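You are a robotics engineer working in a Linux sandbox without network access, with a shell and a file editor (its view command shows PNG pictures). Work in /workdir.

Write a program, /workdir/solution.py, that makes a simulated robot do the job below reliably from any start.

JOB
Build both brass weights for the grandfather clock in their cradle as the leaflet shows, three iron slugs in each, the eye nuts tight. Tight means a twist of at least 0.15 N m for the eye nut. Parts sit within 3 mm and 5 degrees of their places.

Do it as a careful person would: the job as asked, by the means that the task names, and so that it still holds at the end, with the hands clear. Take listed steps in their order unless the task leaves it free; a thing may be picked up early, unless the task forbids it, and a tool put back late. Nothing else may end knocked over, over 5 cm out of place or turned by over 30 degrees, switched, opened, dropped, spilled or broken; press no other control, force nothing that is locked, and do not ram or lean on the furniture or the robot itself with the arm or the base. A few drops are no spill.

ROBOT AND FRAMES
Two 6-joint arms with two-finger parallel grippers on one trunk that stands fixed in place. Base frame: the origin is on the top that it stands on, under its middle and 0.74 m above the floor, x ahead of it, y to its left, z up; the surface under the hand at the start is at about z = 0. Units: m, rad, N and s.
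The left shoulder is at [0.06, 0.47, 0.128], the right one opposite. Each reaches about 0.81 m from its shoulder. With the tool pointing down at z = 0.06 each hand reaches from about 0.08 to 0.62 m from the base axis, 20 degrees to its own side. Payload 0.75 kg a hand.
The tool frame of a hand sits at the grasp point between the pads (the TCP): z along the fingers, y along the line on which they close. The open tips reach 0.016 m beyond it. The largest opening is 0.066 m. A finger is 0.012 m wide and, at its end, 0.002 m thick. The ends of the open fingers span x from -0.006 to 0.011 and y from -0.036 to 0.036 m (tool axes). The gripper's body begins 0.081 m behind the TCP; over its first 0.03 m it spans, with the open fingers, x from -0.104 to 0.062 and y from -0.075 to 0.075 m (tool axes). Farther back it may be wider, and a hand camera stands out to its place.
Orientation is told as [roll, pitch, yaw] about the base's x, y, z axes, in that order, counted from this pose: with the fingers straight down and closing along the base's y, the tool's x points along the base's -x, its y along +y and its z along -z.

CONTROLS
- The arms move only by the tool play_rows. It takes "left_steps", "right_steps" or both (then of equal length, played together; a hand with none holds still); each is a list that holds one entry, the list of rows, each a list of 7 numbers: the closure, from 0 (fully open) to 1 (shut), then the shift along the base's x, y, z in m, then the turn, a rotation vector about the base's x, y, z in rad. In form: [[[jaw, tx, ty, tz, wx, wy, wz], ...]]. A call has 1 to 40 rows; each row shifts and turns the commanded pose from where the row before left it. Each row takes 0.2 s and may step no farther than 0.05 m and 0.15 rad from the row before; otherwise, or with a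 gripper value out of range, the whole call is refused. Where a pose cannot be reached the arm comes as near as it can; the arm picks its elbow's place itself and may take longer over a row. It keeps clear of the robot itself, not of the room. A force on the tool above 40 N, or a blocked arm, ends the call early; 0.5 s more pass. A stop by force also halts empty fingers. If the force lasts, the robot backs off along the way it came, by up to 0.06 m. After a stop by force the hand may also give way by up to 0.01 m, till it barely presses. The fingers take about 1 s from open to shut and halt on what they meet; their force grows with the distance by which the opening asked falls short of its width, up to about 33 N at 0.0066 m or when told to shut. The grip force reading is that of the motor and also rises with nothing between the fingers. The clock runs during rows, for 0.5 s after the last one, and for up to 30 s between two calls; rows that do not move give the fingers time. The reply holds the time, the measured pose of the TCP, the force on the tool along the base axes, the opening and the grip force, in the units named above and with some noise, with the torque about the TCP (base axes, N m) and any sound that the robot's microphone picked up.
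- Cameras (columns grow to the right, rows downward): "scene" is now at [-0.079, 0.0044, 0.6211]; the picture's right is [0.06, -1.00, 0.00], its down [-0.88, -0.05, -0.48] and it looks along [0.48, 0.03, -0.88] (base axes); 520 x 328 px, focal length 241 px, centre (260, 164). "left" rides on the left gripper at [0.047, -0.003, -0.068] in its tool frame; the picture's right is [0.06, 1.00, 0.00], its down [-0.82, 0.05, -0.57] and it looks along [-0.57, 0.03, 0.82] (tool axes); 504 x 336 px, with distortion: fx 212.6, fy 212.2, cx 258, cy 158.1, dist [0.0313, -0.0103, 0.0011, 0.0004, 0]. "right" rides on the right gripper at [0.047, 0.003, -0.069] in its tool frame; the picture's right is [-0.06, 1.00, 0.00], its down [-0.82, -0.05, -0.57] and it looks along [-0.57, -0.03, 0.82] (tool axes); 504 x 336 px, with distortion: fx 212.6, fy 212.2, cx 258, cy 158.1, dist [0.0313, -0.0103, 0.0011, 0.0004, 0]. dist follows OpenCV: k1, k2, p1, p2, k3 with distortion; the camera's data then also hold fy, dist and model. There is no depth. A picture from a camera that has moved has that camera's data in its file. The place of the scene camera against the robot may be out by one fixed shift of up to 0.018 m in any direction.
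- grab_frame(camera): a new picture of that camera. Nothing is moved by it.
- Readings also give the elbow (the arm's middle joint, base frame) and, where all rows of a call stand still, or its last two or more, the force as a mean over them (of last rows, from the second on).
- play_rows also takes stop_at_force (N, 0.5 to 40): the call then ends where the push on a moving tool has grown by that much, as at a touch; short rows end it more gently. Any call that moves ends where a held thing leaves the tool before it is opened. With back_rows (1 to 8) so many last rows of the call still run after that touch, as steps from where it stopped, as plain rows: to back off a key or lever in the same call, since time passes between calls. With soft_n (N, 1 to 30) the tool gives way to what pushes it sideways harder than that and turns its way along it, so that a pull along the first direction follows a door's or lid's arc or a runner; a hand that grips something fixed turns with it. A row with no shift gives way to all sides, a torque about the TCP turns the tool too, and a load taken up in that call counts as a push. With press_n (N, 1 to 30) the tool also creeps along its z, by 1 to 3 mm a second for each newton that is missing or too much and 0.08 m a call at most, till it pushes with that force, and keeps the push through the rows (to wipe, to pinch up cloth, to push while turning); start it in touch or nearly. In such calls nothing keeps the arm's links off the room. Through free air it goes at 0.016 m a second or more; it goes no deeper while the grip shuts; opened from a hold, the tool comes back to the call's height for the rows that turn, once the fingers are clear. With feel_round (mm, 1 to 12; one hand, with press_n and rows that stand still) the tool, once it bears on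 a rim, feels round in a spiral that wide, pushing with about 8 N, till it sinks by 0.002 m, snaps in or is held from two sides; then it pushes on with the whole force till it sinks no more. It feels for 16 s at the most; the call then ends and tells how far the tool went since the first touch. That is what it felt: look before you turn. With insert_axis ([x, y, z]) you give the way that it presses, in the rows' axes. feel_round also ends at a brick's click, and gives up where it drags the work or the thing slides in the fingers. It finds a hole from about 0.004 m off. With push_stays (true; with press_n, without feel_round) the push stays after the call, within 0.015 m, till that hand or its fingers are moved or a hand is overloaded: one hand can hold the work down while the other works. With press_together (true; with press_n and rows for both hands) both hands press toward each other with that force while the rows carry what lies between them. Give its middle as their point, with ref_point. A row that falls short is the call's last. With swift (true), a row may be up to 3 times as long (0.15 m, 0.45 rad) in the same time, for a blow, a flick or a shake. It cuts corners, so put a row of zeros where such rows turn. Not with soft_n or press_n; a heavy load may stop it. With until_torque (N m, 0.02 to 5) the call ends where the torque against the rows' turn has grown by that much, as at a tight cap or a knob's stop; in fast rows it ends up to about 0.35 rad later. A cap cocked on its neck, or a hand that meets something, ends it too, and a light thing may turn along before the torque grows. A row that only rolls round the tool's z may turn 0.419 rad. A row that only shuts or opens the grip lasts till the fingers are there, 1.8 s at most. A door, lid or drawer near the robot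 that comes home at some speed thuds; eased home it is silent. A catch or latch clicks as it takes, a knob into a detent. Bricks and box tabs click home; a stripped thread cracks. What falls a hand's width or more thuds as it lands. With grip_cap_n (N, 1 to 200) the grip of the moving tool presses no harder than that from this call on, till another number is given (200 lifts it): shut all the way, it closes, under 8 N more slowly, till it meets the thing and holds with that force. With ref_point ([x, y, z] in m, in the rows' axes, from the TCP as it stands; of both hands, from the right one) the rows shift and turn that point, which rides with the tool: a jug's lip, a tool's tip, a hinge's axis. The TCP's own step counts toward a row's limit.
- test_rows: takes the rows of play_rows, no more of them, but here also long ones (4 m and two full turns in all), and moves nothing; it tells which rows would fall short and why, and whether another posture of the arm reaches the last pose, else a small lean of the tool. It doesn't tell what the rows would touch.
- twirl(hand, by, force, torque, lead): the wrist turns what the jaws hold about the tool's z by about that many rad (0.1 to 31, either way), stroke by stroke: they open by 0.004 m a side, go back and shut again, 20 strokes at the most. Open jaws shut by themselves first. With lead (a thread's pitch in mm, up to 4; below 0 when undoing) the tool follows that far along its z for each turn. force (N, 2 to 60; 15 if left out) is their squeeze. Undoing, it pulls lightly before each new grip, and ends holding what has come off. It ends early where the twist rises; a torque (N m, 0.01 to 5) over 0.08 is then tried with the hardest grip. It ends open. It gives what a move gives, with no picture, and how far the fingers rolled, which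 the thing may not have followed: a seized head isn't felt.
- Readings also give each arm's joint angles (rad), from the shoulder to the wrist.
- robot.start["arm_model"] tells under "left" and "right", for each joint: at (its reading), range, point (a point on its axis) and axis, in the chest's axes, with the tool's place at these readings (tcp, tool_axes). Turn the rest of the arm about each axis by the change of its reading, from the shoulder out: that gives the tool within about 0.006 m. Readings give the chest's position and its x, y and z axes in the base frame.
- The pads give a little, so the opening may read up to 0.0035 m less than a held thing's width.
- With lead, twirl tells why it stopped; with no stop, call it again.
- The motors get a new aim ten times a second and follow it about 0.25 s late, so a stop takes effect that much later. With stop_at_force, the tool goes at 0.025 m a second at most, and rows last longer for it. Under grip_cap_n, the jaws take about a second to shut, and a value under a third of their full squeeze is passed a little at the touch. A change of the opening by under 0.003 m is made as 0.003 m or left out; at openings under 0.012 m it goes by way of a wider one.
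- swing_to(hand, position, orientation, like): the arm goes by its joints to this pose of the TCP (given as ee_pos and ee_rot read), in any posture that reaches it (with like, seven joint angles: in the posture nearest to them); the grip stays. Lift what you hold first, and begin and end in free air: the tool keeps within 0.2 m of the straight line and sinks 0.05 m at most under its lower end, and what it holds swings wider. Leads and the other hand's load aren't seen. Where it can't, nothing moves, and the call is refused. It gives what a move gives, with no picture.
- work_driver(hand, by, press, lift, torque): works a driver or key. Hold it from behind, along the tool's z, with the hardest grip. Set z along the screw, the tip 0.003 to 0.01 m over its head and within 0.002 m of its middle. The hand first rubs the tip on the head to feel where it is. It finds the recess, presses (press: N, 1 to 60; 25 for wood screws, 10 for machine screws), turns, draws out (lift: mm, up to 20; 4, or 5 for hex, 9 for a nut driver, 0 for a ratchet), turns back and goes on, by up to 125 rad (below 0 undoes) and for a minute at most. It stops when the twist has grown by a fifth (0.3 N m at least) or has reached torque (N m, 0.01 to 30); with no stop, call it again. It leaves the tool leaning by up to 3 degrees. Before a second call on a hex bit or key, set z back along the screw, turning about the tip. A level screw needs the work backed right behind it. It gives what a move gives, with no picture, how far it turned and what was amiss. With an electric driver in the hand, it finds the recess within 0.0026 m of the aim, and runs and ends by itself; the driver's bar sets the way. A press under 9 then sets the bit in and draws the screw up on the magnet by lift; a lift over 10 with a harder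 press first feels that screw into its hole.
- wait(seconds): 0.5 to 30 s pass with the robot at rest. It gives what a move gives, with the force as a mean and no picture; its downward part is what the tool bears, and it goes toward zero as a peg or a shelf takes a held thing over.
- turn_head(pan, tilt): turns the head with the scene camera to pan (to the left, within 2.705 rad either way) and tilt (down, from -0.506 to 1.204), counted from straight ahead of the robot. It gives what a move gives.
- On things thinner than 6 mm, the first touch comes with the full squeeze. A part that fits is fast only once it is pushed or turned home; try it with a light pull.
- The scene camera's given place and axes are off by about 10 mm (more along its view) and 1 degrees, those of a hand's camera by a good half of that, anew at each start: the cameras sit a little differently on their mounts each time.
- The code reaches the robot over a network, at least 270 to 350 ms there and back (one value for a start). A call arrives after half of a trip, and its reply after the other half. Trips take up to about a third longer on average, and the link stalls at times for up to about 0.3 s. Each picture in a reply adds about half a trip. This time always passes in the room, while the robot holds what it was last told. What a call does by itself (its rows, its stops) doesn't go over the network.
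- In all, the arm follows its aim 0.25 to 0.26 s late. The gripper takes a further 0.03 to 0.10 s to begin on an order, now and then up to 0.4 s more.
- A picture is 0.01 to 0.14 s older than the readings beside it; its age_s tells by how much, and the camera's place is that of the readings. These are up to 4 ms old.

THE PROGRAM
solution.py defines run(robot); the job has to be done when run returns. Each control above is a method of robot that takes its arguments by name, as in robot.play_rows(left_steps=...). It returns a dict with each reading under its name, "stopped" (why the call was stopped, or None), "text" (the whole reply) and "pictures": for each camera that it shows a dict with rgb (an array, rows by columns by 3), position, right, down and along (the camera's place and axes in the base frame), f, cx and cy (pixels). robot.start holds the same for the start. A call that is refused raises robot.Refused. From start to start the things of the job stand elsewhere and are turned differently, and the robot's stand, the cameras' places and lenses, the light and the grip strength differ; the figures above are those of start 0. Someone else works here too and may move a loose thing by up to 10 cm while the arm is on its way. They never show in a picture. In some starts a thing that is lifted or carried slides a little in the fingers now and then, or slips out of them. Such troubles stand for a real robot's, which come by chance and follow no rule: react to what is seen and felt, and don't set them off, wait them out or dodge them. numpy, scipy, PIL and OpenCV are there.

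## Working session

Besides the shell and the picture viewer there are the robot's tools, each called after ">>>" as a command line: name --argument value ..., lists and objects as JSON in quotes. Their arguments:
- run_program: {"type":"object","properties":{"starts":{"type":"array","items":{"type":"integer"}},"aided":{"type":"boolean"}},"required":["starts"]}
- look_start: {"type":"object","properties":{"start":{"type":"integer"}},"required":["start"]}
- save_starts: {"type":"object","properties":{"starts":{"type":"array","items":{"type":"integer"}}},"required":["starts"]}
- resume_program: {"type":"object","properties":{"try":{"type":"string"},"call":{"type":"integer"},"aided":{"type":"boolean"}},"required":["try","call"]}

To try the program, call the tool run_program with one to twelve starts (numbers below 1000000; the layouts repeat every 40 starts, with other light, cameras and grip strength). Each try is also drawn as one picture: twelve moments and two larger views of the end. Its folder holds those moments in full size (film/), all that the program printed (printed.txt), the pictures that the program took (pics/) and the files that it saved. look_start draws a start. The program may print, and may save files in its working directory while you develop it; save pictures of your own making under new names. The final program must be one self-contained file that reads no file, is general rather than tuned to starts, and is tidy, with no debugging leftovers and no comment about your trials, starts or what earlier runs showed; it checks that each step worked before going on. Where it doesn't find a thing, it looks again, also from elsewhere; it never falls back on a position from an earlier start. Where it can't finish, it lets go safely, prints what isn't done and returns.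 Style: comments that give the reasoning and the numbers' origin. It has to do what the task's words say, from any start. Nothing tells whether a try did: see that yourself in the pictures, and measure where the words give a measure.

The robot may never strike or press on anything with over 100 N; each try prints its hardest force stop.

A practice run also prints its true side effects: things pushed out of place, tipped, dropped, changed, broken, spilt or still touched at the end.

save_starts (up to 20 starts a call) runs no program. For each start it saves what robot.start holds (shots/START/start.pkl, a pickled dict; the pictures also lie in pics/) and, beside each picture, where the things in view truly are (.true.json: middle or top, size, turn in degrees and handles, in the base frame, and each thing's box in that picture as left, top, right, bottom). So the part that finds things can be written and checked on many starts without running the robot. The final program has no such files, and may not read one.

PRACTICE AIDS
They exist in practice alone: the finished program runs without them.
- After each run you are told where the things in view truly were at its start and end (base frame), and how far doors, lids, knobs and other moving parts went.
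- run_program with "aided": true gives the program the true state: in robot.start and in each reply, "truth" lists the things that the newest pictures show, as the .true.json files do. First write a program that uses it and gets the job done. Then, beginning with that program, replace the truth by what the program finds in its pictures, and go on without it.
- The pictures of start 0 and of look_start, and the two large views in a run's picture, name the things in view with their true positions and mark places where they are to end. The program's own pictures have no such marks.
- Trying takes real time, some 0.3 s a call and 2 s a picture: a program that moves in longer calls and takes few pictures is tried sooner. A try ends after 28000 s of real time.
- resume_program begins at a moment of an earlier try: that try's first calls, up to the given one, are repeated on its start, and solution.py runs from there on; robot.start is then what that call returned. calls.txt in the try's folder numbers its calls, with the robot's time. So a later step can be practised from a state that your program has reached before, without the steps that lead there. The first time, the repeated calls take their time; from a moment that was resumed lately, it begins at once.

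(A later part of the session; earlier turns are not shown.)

View /workdir/pics/leaf1.png

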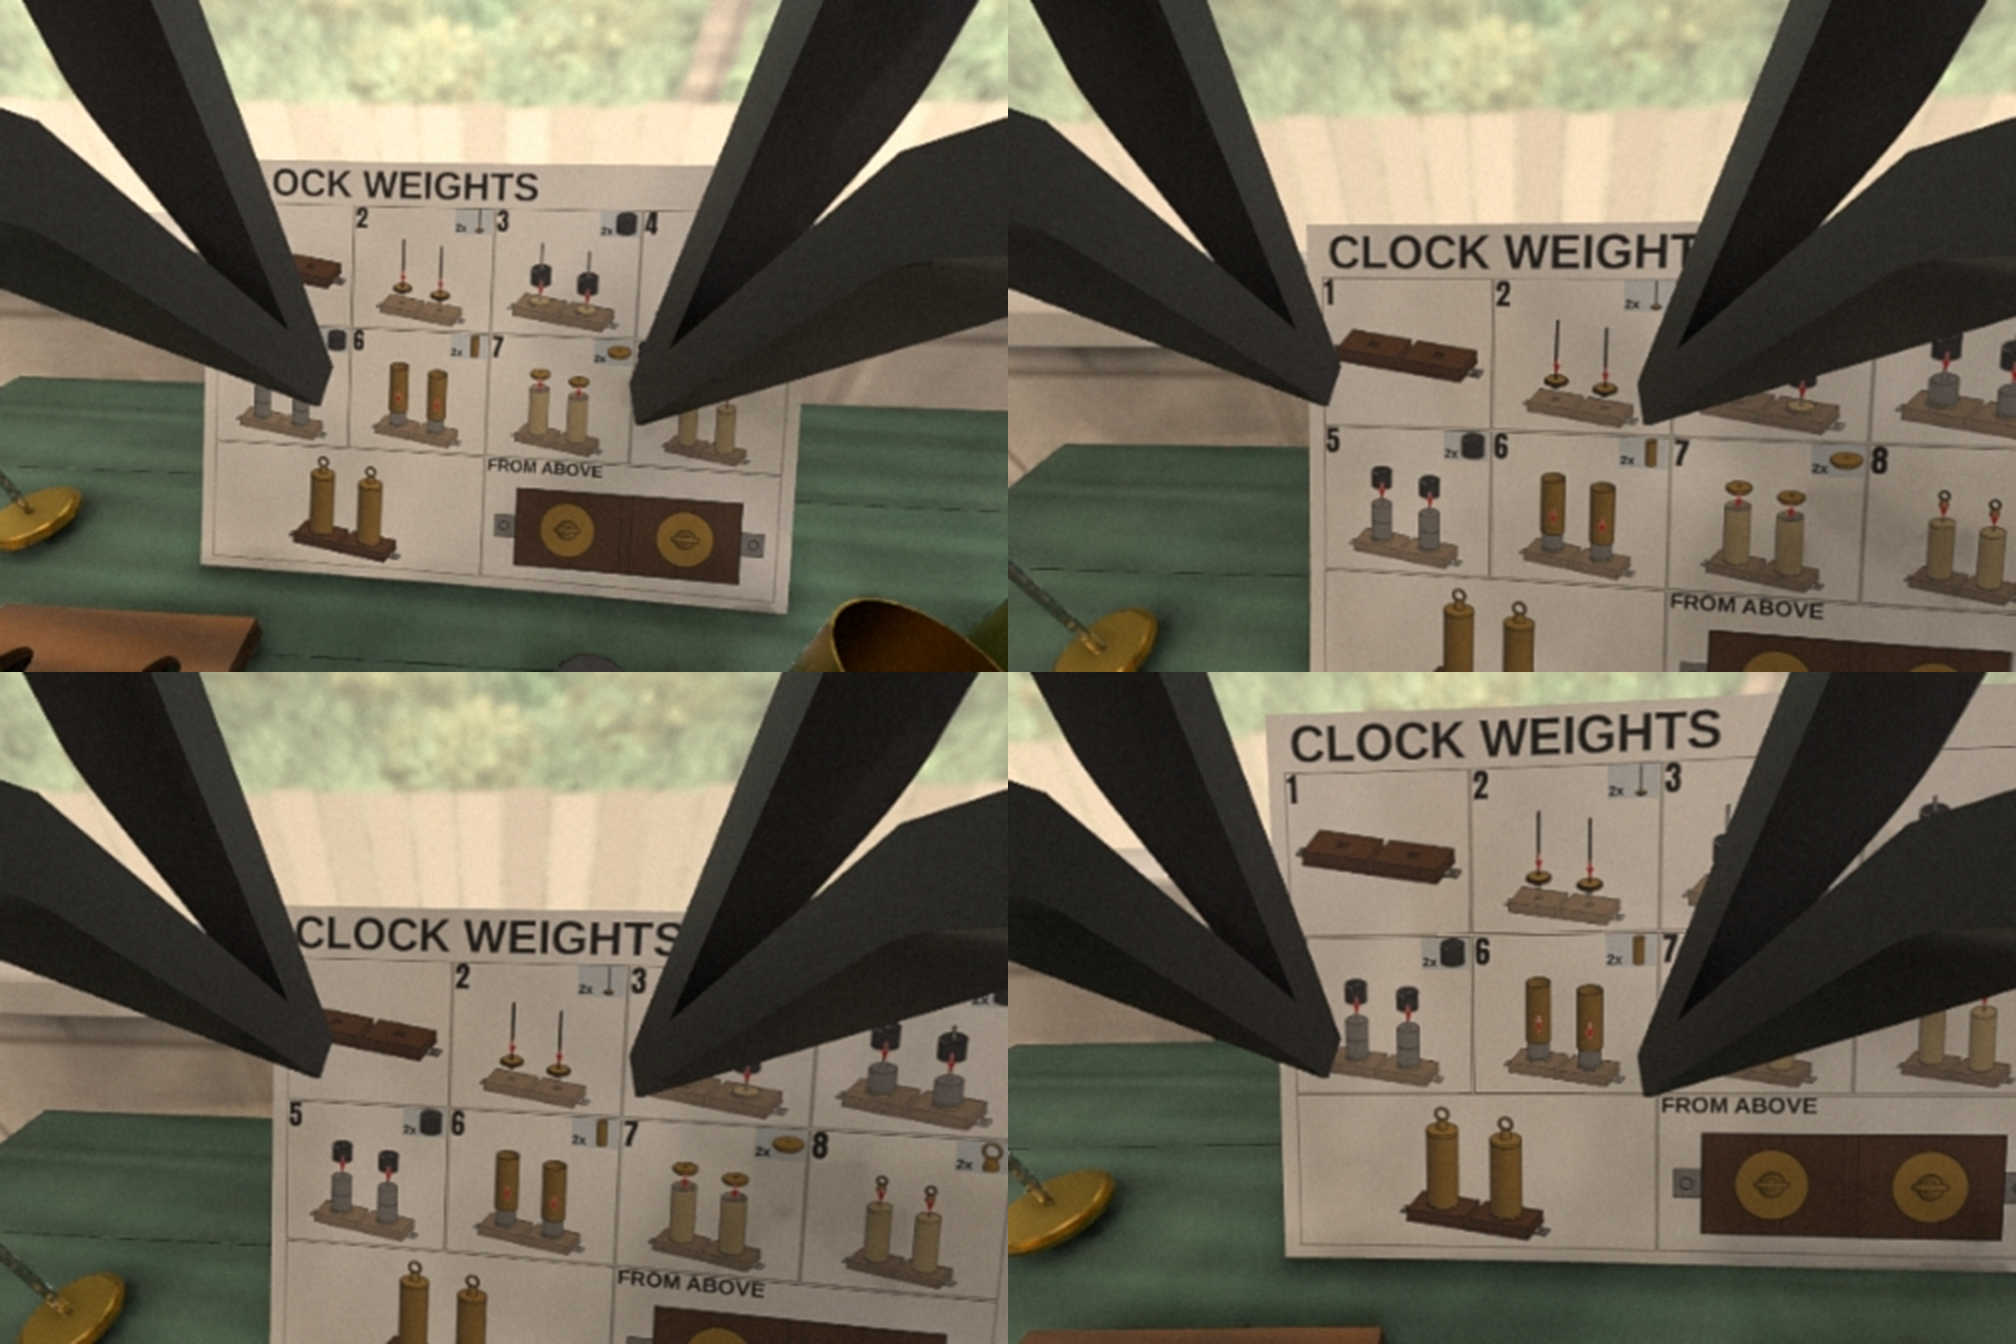

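```bash
cd /workdir; cat > dev/base1.py <<'E'
import numpy as np, pickle, json, cv2
from scipy.spatial.transform import Rotation as Rot
np.set_printoptions(precision=4,suppress=True,linewidth=200)
R0=np.diag([-1.,1,-1])
def rpy2R(r): return Rot.from_euler('xyz',r).as_matrix()@R0
def Rz(a): return Rot.from_euler('z',a).as_matrix()
def Ry(a): return Rot.from_euler('y',a).as_matrix()
def tool(az,tilt=0.,roll=0.):
    return Rz(az)@Ry(-tilt)@R0@Rz(roll)
SH={'left':np.array([0.06,0.47,0.128]),'right':np.array([0.06,-0.47,0.128])}
LOG=[]
class Arm:
    def __init__(s,robot,side):
        s.r=robot; s.side=side; s.last=robot.start; s.jaw=0. if robot.start[side+'_opening']>0.064 else 1.
    @property
    def p(s): return np.array(s.last[s.side+'_ee_pos'])
    @property
    def R(s): return rpy2R(s.last[s.side+'_ee_rot'])
    def az(s,p): d=np.array(p)[:2]-SH[s.side][:2]; return np.arctan2(d[1],d[0])
    def rows(s,rows,**kw):
        rows=[[float(x) for x in r] for r in rows]
        for i in range(0,len(rows),40):
            s.last=s.r.play_rows(**{s.side+'_steps':[rows[i:i+40]]},**kw)
            if s.last['stopped']: break
        s.show(); return s.last
    def show(s,tag=''):
        l=s.last;k=s.side
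        extra=[x for x in l['text'].split('\n') if not x.startswith(('clock','left_','right_','chest','head','left joints','right joints'))]
        print(tag,k,l['clock'],'p',l[k+'_ee_pos'],'r',l[k+'_ee_rot'],'F',l[k+'_ft_force'],'T',l[k+'_wrist_torque'],'o',l[k+'_opening'],l[k+'_gripper_force'],'q',l[k+'_joint angles'],l['stopped'],extra)
    def by(s,d,w=(0,0,0),step=0.04,rstep=0.12,still=0,**kw):
        d=np.array(d,float);w=np.array(w,float)
        n=int(max(1,np.ceil(np.linalg.norm(d)/step),np.ceil(np.linalg.norm(w)/rstep)))
        return s.rows([[s.jaw,*(d/n),*(w/n)]]*n+[[s.jaw,0,0,0,0,0,0]]*still,**kw)
    def go(s,p,R=None,**kw):
        if R is None: R=s.R
        return s.by(np.array(p,float)-s.p,Rot.from_matrix(R@s.R.T).as_rotvec(),**kw)
    def grip(s,j,**kw):
        s.jaw=j; return s.rows([[j,0,0,0,0,0,0]]*3,**kw)
    def pic(s,name,cam=None):
        cam=cam or s.side
        g=s.r.grab_frame(camera=cam); P=g['pictures'][cam]
        LOG.append((name,cam,P,{k:v for k,v in s.last.items() if k not in('pictures','text')},g.get('truth')))
        cv2.imwrite(name+'.png',P['rgb'][:,:,::-1])
        pickle.dump(LOG,open('log.pkl','wb'))
        return P
E
cat dev/base1.py > solution.py; cat >> solution.py <<'E'
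def run(robot):
    L=Arm(robot,'left'); R=Arm(robot,'right')
    R.go([0.28,-0.25,0.30],tool(0.9,0.3))
    L.go([0.28,0.15,0.30],tool(0,0))
    R.go([0.28,-0.08,0.36],tool(np.pi/2,1.0)); R.pic('g_side')
    L.grip(1); R.pic('g_side_shut'); L.pic('own_shut'); L.grip(0.5); L.pic('own_half'); L.grip(0)
    L.go([0.28,0.15,0.30],tool(-np.pi/2,0)); R.pic('g_front')
    L.go([0.28,0.15,0.30],tool(-np.pi/4,0)); R.pic('g_diag')
    R.go([0.28,-0.12,0.36],tool(np.pi/2,1.0))
    L.go([0.28,0.05,0.36],tool(-np.pi/2,1.4)); R.pic('g_palm'); 
    R.go([0.28,-0.35,0.30],tool(0.5,0))
    L.go([0.28,0.25,0.30],tool(-0.8,0))
    # spindle A
    L.go([0.40,0.41,0.25],tool(-0.17,0.3)); L.pic('spA_hi')
    L.go([0.44,0.40,0.21],tool(-0.17,0.78)); L.pic('spA_tip')
    L.go([0.455,0.397,0.17],tool(-0.17,0.78)); L.pic('spA_tip2')
    L.go([0.44,0.40,0.10],tool(-0.17,0.78)); L.pic('spA_mid')
    L.go([0.44,0.40,0.04],tool(-0.17,0.78)); L.pic('spA_low')
    L.go([0.40,0.41,0.25],tool(-0.17,0.3))
    # slug
    L.go([0.29,0.457,0.2],tool(0,-0.3)); L.pic('slug_hi')
    L.go([0.27,0.457,0.08],tool(0,-0.5)); L.pic('slug_top')
    L.go([0.29,0.457,0.25],tool(0,0))
    # nut
    R.go([0.21,-0.379,0.2],tool(0.55,-0.3)); R.pic('nut_hi')
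    R.go([0.208,-0.379,0.05],tool(0.55,-0.5)); R.pic('nut_top')
    R.go([0.208,-0.379,0.045],tool(1.5,0)); R.pic('nut_side')
    R.go([0.208,-0.379,0.045],tool(0,0)); R.pic('nut_end')
    R.go([0.208,-0.379,0.10],tool(0,0))
    R.go([0.33,-0.426,0.06],tool(0,0)); R.pic('top_a')
    R.go([0.32,-0.426,0.04],tool(0,0.6)); R.pic('top_b')
    R.go([0.33,-0.42,0.22],tool(0,0))
    R.go([0.42,-0.31,0.18],tool(0.4,-0.3)); R.pic('shell_a')
    R.go([0.3,-0.3,0.24],tool(0.8,0))
    R.go([0.24,-0.10,0.20],tool(1.2,-0.1)); R.pic('cradle_a')
    R.go([0.25,-0.09,0.08],tool(1.5,0)); R.pic('cradle_b')
    R.go([0.24,-0.10,0.22],tool(1.2,0))
E
```

```text
(no output)
```

>>> run_program --starts '[0]' --aided true

```text
start 0: the program ran to its end; ended at 88 s after 57 calls; force stops 0; side effects: none; picture: runs/005_start0/film.png
truly, at the start (base frame, m): weight spindle middle [0.492, 0.391, 0.087], turned 69.0 degrees; iron slug middle [0.175, 0.237, 0.021], turned 1.0 degrees; iron slug middle [0.268, 0.457, 0.021], turned -2.0 degrees; iron slug middle [0.162, 0.009, 0.021], turned 44.0 degrees; brass shell middle [0.364, -0.131, 0.069], turned -153.0 degrees; brass top middle [0.351, -0.426, 0.008], turned -176.0 degrees; weight spindle middle [0.16, 0.117, 0.087], turned -7.0 degrees; iron slug middle [-0.003, 0.132, 0.021], turned -162.0 degrees; iron slug middle [0.257, 0.262, 0.021], turned -21.0 degrees; iron slug middle [0.383, -0.034, 0.021], turned -165.0 degrees; brass shell middle [0.429, -0.305, 0.069], turned -112.0 degrees; brass top middle [0.103, -0.12, 0.008], turned 139.0 degrees; eye nut middle [0.208, -0.379, 0.006], turned -3.0 degrees; eye nut middle [0.193, -0.086, 0.006], turned -95.0 degrees; parts board middle [0.39,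 0.26, 0.009], turned -90.0 degrees; leaflet middle [0.558, 0.031, 0.133], turned -91.0 degrees
truly, at the end (base frame, m): weight spindle middle [0.492, 0.391, 0.087], turned 69.0 degrees; iron slug middle [0.175, 0.237, 0.021], turned 1.0 degrees; iron slug middle [0.268, 0.457, 0.021], turned -2.0 degrees; iron slug middle [0.162, 0.009, 0.021], turned 44.0 degrees; brass shell middle [0.364, -0.131, 0.069], turned -153.0 degrees; brass top middle [0.351, -0.426, 0.008], turned -176.0 degrees; weight spindle middle [0.16, 0.117, 0.087], turned -7.0 degrees; iron slug middle [-0.003, 0.132, 0.021], turned -162.0 degrees; iron slug middle [0.257, 0.262, 0.021], turned -21.0 degrees; iron slug middle [0.383, -0.034, 0.021], turned -165.0 degrees; brass shell middle [0.429, -0.305, 0.069], turned -112.0 degrees; brass top middle [0.103, -0.12, 0.008], turned 139.0 degrees; eye nut middle [0.208, -0.379, 0.006], turned -3.0 degrees; eye nut middle [0.193, -0.086, 0.006], turned -95.0 degrees; parts board middle [0.39, 0.26, 0.009], turned -90.0 degrees; leaflet middle [0.558, 0.031, 0.133], turned -91.0 degrees
1.464, 0.04] None []
 left 55.2 p [0.2898, 0.4579, 0.2391] r [-0.005, 0.036, 0.01] F [-0.3, 0.4, -3.5] T [-0.03, -0.09, -0.08] o 0.066 0.1 q [0.047, -0.401, 0.0, 1.934, 0.007, 1.646, 0.056] None []
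 right 57.1 p [0.2134, -0.3789, 0.2011] r [-0.007, 0.298, 0.533] F [4.4, 1.5, 0.8] T [0.0, 0.05, 0.01] o 0.066 0.1 q [0.541, -0.396, 0.0, 2.087, -0.005, 1.751, 0.007] None []
 right 59.4 p [0.206, -0.3825, 0.0512] r [-0.004, 0.489, 0.543] F [0.9, 1.2, 1.6] T [-0.07, 0.03, 0.02] o 0.066 0.0 q [0.543, -0.054, 0.0, 2.368, -0.003, 1.316, 0.0] None []
 right 62.7 p [0.2068, -0.3773, 0.0444] r [0.007, 0.016, 1.505] F [2.3, 3.0, 0.9] T [-0.05, 0.05, -0.06] o 0.066 0.0 q [0.574, -0.396, 0.0, 2.625, -0.012, 0.927, -0.923] None []
 right 66.8 p [0.2073, -0.38, 0.0443] r [-0.014, -0.002, 0.0] F [2.3, -0.7, 0.9] T [0.08, -0.04, 0.05] o 0.066 0.0 q [0.564, -0.405, 0.0, 2.634, -0.016, 0.92, 0.572] None []
 right 68.7 p [0.2039, -0.3805, 0.0948] r [-0.012, 0.005, -0.003] F [-0.6, 0.1, -2.4] T [-0.07, -0.11, -0.1] o 0.066 0.0 q [0.564, -0.539, 0.0, 2.525, -0.007, 1.166, 0.569] None []
 right 70.5 p [0.3261, -0.4227, 0.0632] r [0.009, 0.002, 0.002] F [-3.6, -0.7, -0.1] T [-0.05, 0.08, -0.07] o 0.066 0.0 q [0.168, -0.119, 0.0, 2.293, 0.012, 0.97, 0.159] None []
 right 73.3 p [0.3281, -0.4285, 0.0408] r [0.009, -0.597, -0.01] F [4.0, -0.4, 0.4] T [-0.07, 0.05, 0.0] o 0.066 0.0 q [0.257, -0.316, 0.0, 2.738, -0.806, 0.197, 1.018] None []
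 right 76.2 p [0.3282, -0.4153, 0.2164] r [-0.002, -0.001, 0.009] F [-5.1, 0.5, -2.7] T [-0.04, -0.06, -0.01] o 0.066 0.1 q [0.202, -0.281, 0.0, 1.908, -0.003, 1.515, 0.194] None []
 right 78.2 p [0.4209, -0.3142, 0.1785] r [0.007, 0.298, 0.389] F [-5.8, -2.1, -1.5] T [-0.02, -0.03, -0.12] o 0.066 0.1 q [0.401, 0.328, 0.0, 1.321, 0.01, 1.791, 0.014] None []
 right 80.8 p [0.3059, -0.2988, 0.2401] r [0.005, 0.004, 0.8] F [3.4, 1.9, 2.5] T [-0.06, -0.02, -0.08] o 0.066 0.1 q [0.606, -0.194, 0.0, 1.744, 0.003, 1.597, -0.195] None []
 right 82.9 p [0.2386, -0.103, 0.1993] r [-0.003, 0.099, 1.208] F [-2.8, -6.2, -3.0] T [0.06, 0.03, -0.06] o 0.066 0.1 q [1.124, 0.236, 0.0, 1.361, -0.012, 1.644, -0.087] None []
 right 85.2 p [0.2463, -0.087, 0.0861] r [0.0, -0.012, 1.503] F [0.9, 0.9, 2.8] T [-0.06, -0.05, -0.07] o 0.066 0.1 q [1.115, 0.298, 0.0, 1.653, 0.005, 1.18, -0.389] None []
 right 87.5 p [0.2408, -0.1007, 0.2046] r [0.002, 0.03, 1.207] F [0.1, -0.6, -3.8] T [0.0, -0.05, 0.06] o 0.066 0.0 q [1.117, 0.197, 0.0, 1.395, -0.002, 1.581, -0.093] None []
```

```bash
cd /workdir; ls runs/005_start0; cat > dev/sheet.py <<'E'
import sys, cv2, numpy as np
def sheet(files,out,cols=2,scale=2,rot=False,crop=None):
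    ims=[]
    for f in files:
        m=cv2.imread(f)
        if crop: m=m[crop[1]:crop[3],crop[0]:crop[2]]
        if rot: m=m[::-1,::-1]
        m=cv2.resize(m,None,fx=scale,fy=scale,interpolation=cv2.INTER_CUBIC)
        cv2.putText(m,f.split('/')[-1][:-4],(5,18),0,0.55,(0,255,255),1)
        ims.append(m)
    h=max(m.shape[0] for m in ims); w=max(m.shape[1] for m in ims)
    R=(len(ims)+cols-1)//cols
    W=np.zeros((R*h,cols*w,3),np.uint8)
    for i,m in enumerate(ims): W[(i//cols)*h:(i//cols)*h+m.shape[0],(i%cols)*w:(i%cols)*w+m.shape[1]]=m
    cv2.imwrite(out,W)
if __name__=='__main__':
    import argparse
    a=argparse.ArgumentParser(); a.add_argument('out'); a.add_argument('dir'); a.add_argument('names',nargs='+'); a.add_argument('-c',type=int,default=2); a.add_argument('-s',type=float,default=1.5); a.add_argument('-r',action='store_true'); a.add_argument('--crop',type=int,nargs=4)
    a=a.parse_args(); sheet([f'{a.dir}/{n}.png' for n in a.names],a.out,a.c,a.s,a.r,a.crop)
E
python3 dev/sheet.py pics/s.png runs/005_start0 g_side g_side_shut g_front g_diag g_palm own_shut -c 2 -s 1.5 -r
```

```text
calls.txt
cradle_a.png
cradle_b.png
film
film.png
g_diag.png
g_front.png
g_palm.png
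g_side.png
g_side_shut.png
log.pkl
nut_end.png
nut_hi.png
nut_side.png
nut_top.png
own_half.png
own_shut.png
pics
printed.txt
shell_a.png
slug_hi.png
slug_top.png
solution.py
spA_hi.png
spA_low.png
spA_mid.png
spA_tip.png
spA_tip2.png
top_a.png
top_b.png
```

View /workdir/pics/s.png

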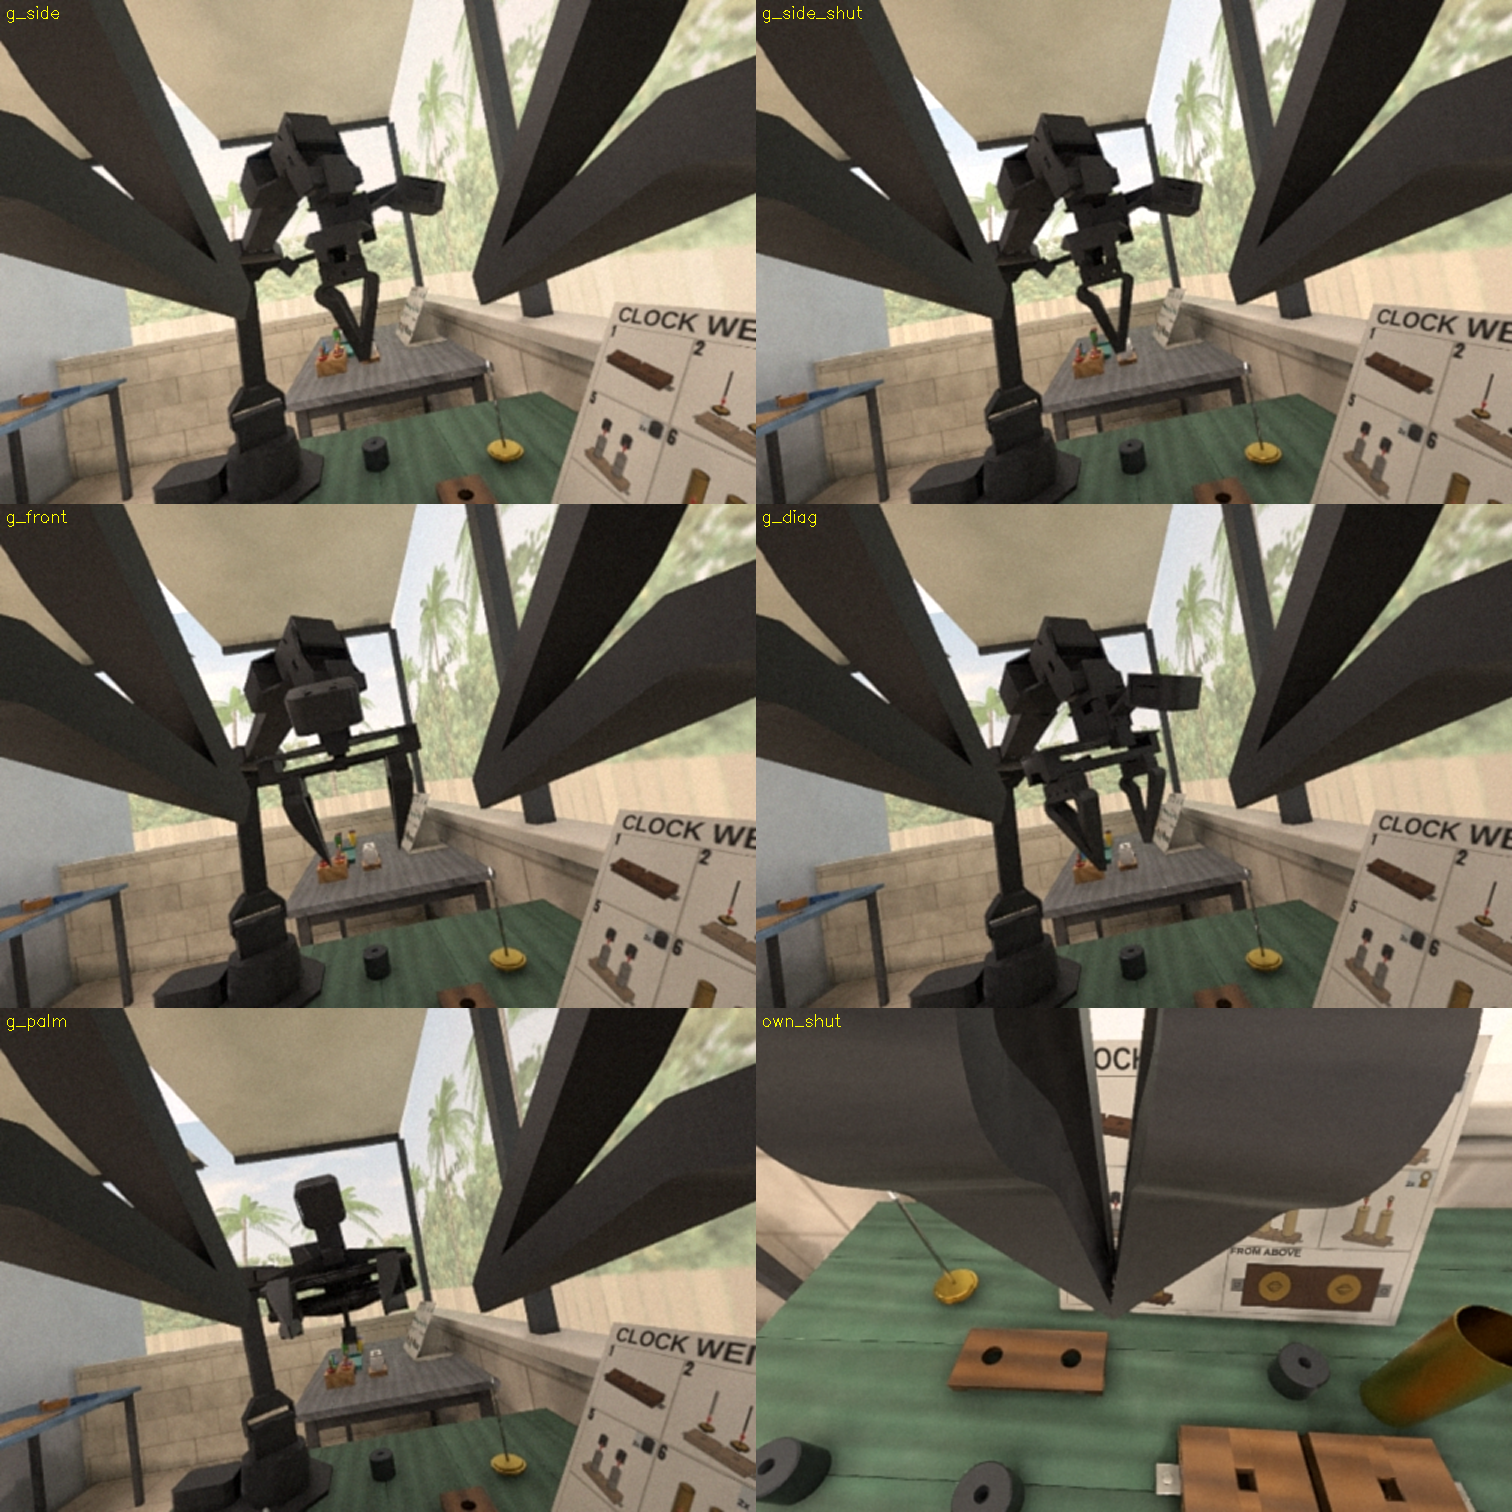

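```bash
cd /workdir; python3 dev/sheet.py pics/s.png runs/005_start0 spA_tip2 spA_low slug_top nut_top nut_side nut_end -c 2 -s 2 -r; python3 dev/sheet.py pics/s2.png runs/005_start0 top_a top_b shell_a cradle_a cradle_b spA_hi -c 2 -s 2 -r
```

```text
(no output)
```

View /workdir/pics/s.png

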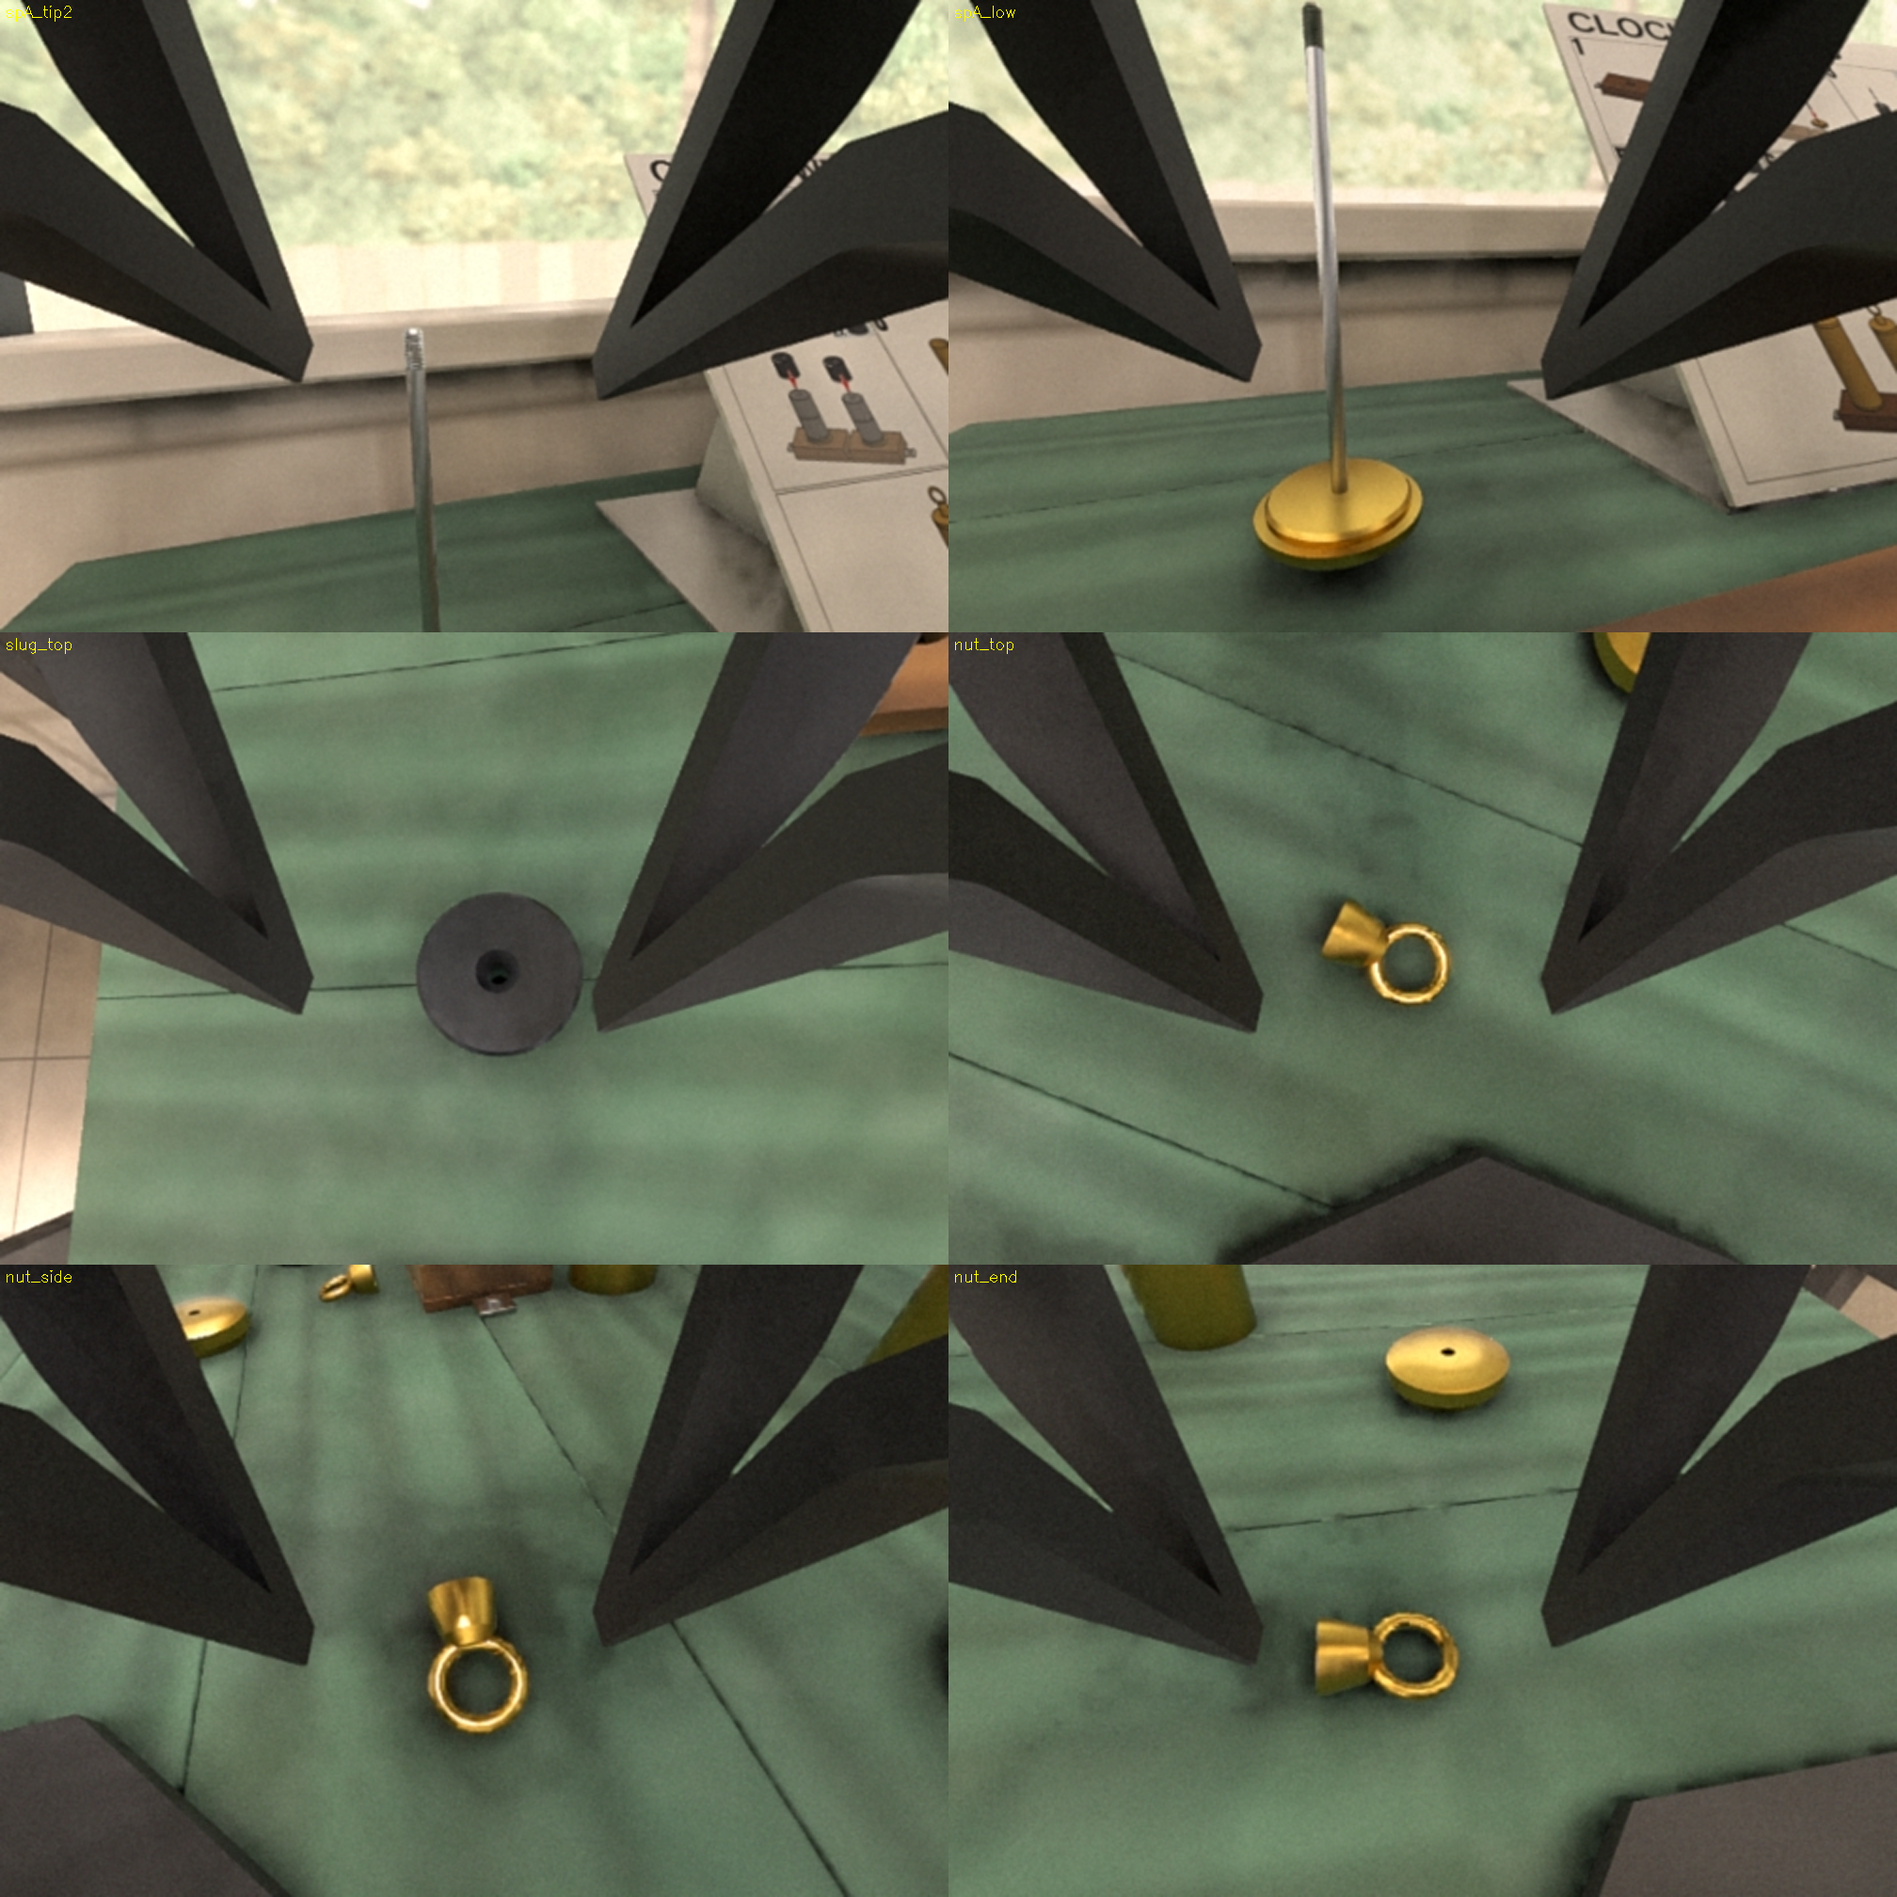

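View /workdir/pics/s2.png

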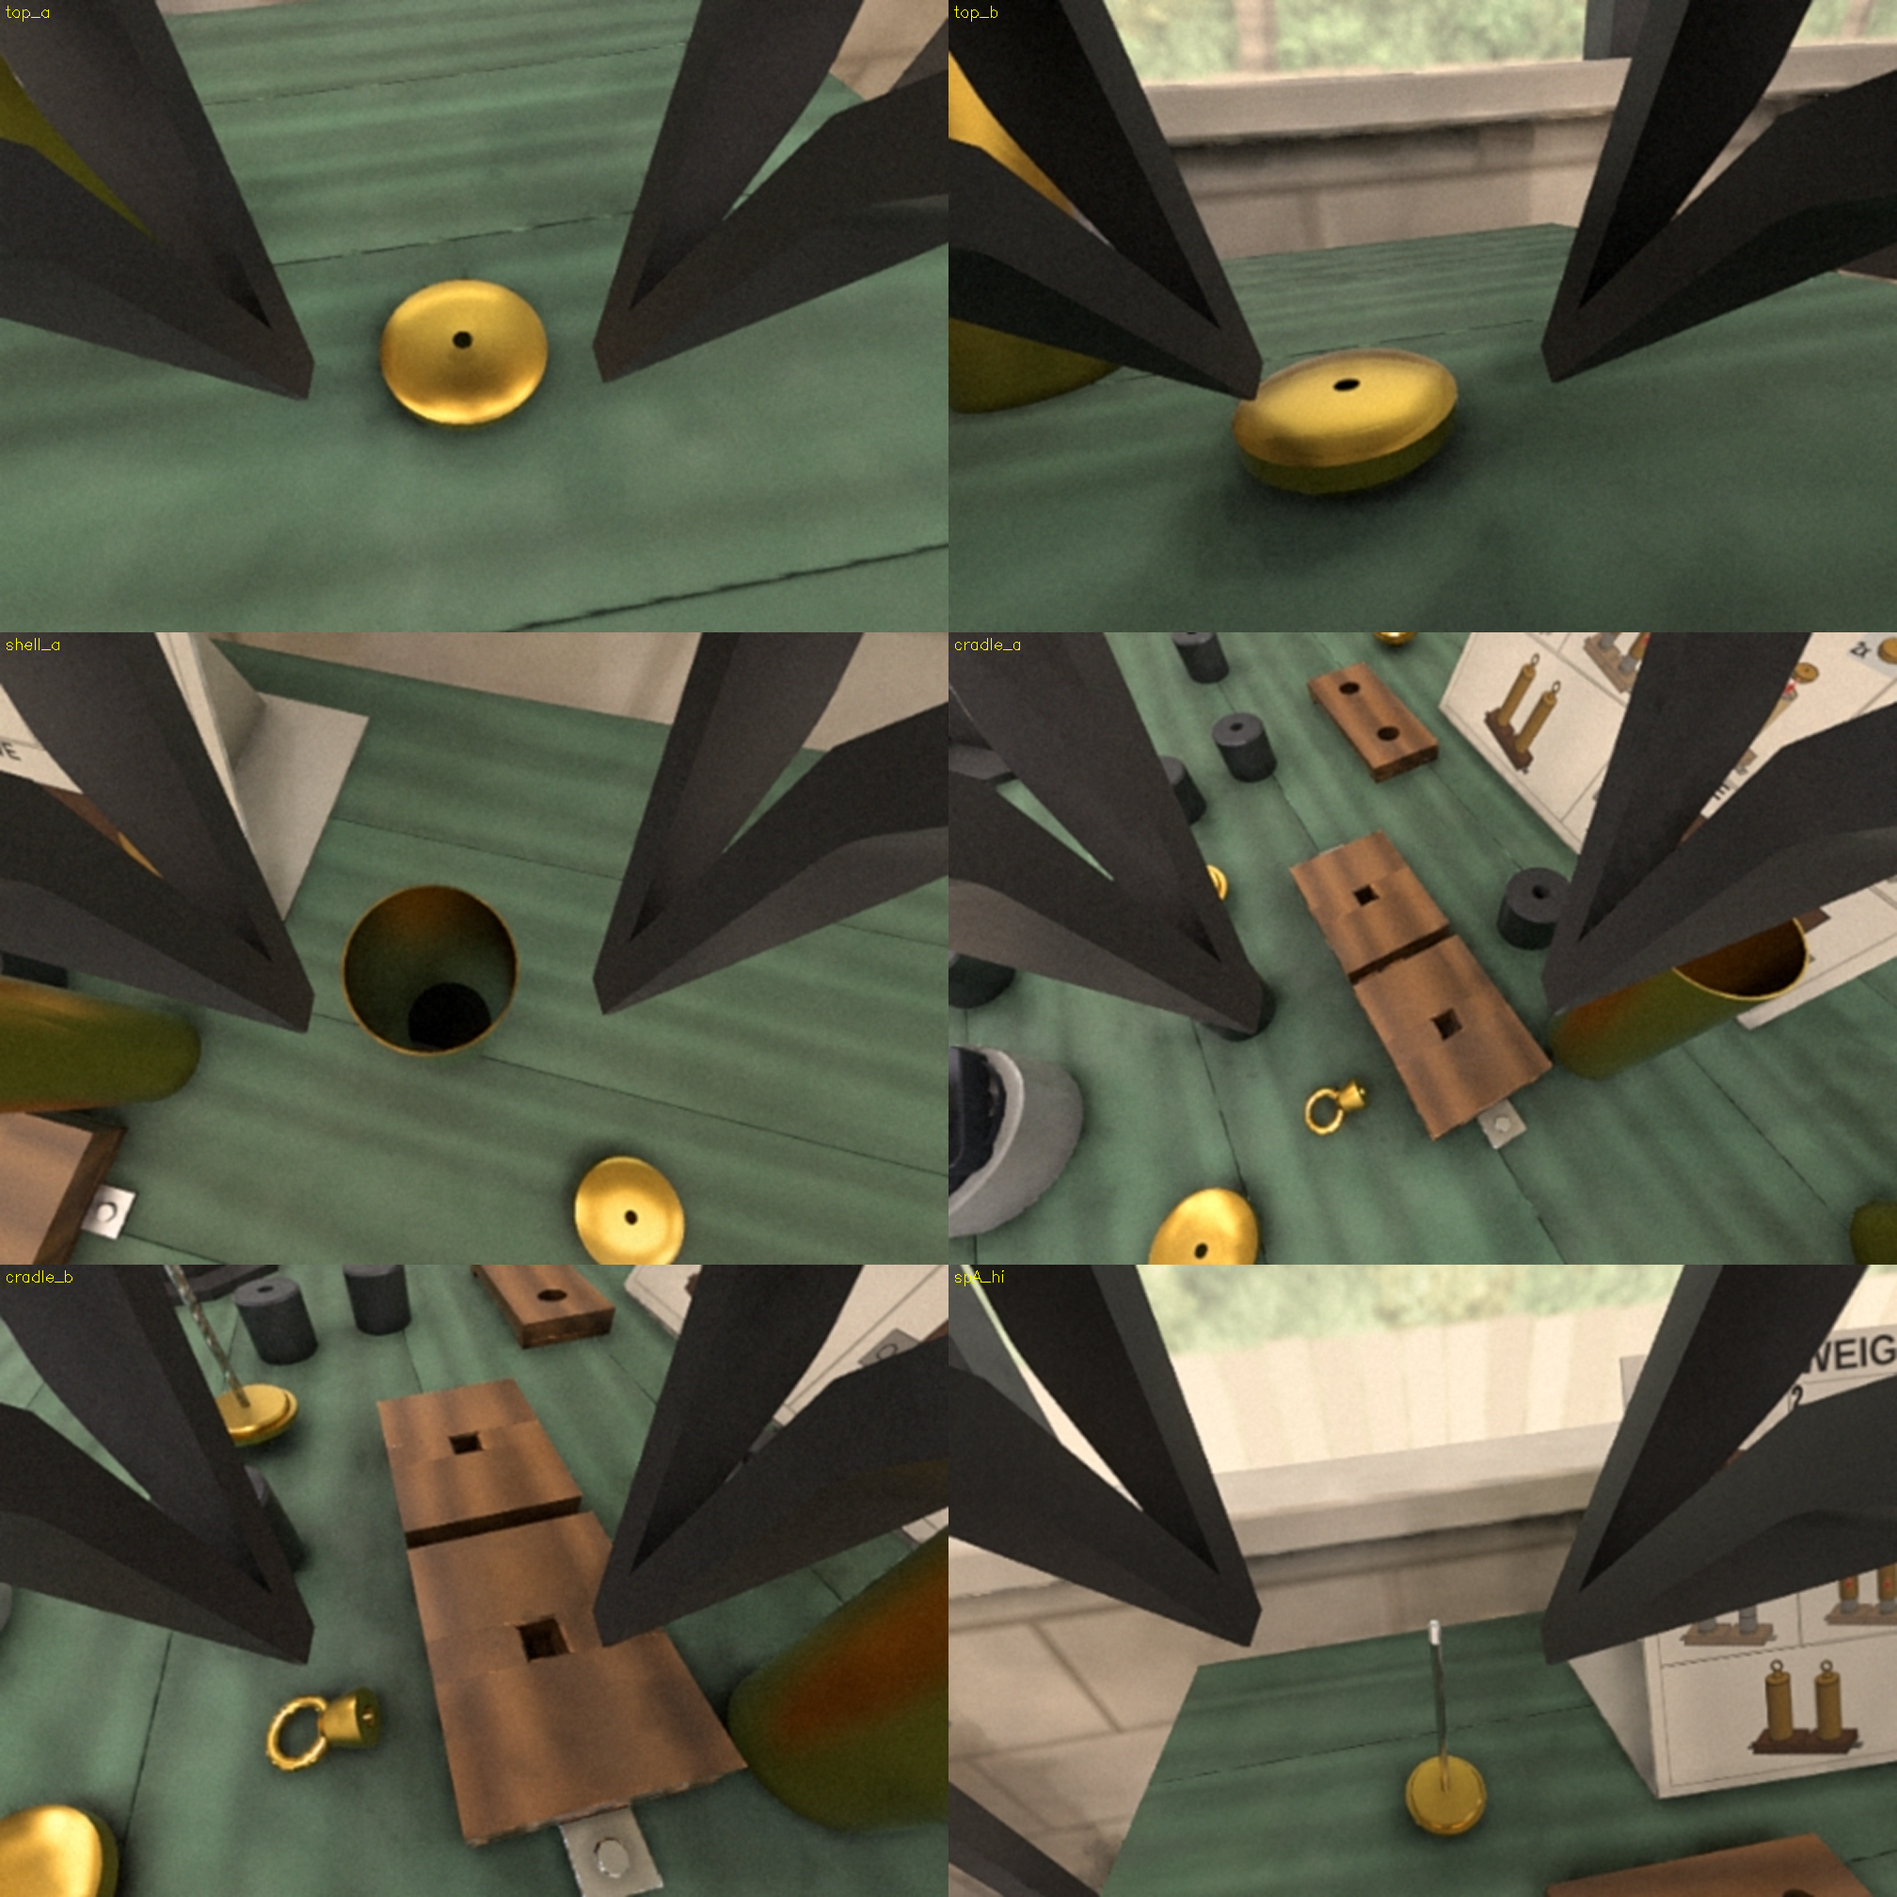

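```bash
cd /workdir; cat dev/base1.py > solution.py; cat >> solution.py <<'E'
def run(robot):
    L=Arm(robot,'left'); R=Arm(robot,'right')
    L.show=R.show=lambda *a:None
    rng=np.random.default_rng(1)
    for A,s in ((L,1),(R,-1)):
        A.go([0.28,0.45*s,0.32],tool(0,0))
    if 'head pan, tilt' in robot.start:
        robot.turn_head(pan=0,tilt=1.0); L.pic('scene','scene')
    for A,s in ((L,1),(R,-1)):
        k=0
        S=SH[A.side]
        for az,r,z,tilt,dy in [(0,0.22,0.26,-0.3,0),(-0.5,0.25,0.30,-0.5,0),(-1.0,0.27,0.28,-0.2,0),(-1.1,0.38,0.26,-0.4,0.5),(-1.0,0.45,0.24,0,0.8),(-1.0,0.45,0.24,0,-0.5),(-1.0,0.45,0.24,0,0),
            (-0.75,0.40,0.24,-0.5,0),(-0.75,0.40,0.24,-0.2,1.2),(-0.75,0.40,0.24,0,-1.2),(-0.75,0.40,0.24,0,-2.2),(-0.75,0.40,0.24,0,-0.3),(-0.75,0.30,0.24,0.3,0),(-0.95,0.3,0.22,0.5,0),(-0.95,0.3,0.22,0.3,0.7),(-0.6,0.3,0.22,0.3,-0.7),(-0.3,0.4,0.24,-0.3,-0.7),(-0.3,0.4,0.24,-0.1,-1.5),(0,0.22,0.26,-0.3,0)]:
            az*=s; dy*=s
            p=[S[0]+r*np.cos(az),S[1]+r*np.sin(az),z]
            A.go(p,tool(az+dy,tilt),still=2); A.pic(f'{A.side}{k:02d}'); k+=1
        A.go([0.28,0.45*s,0.32],tool(0,0))
E
```

```text
(no output)
```

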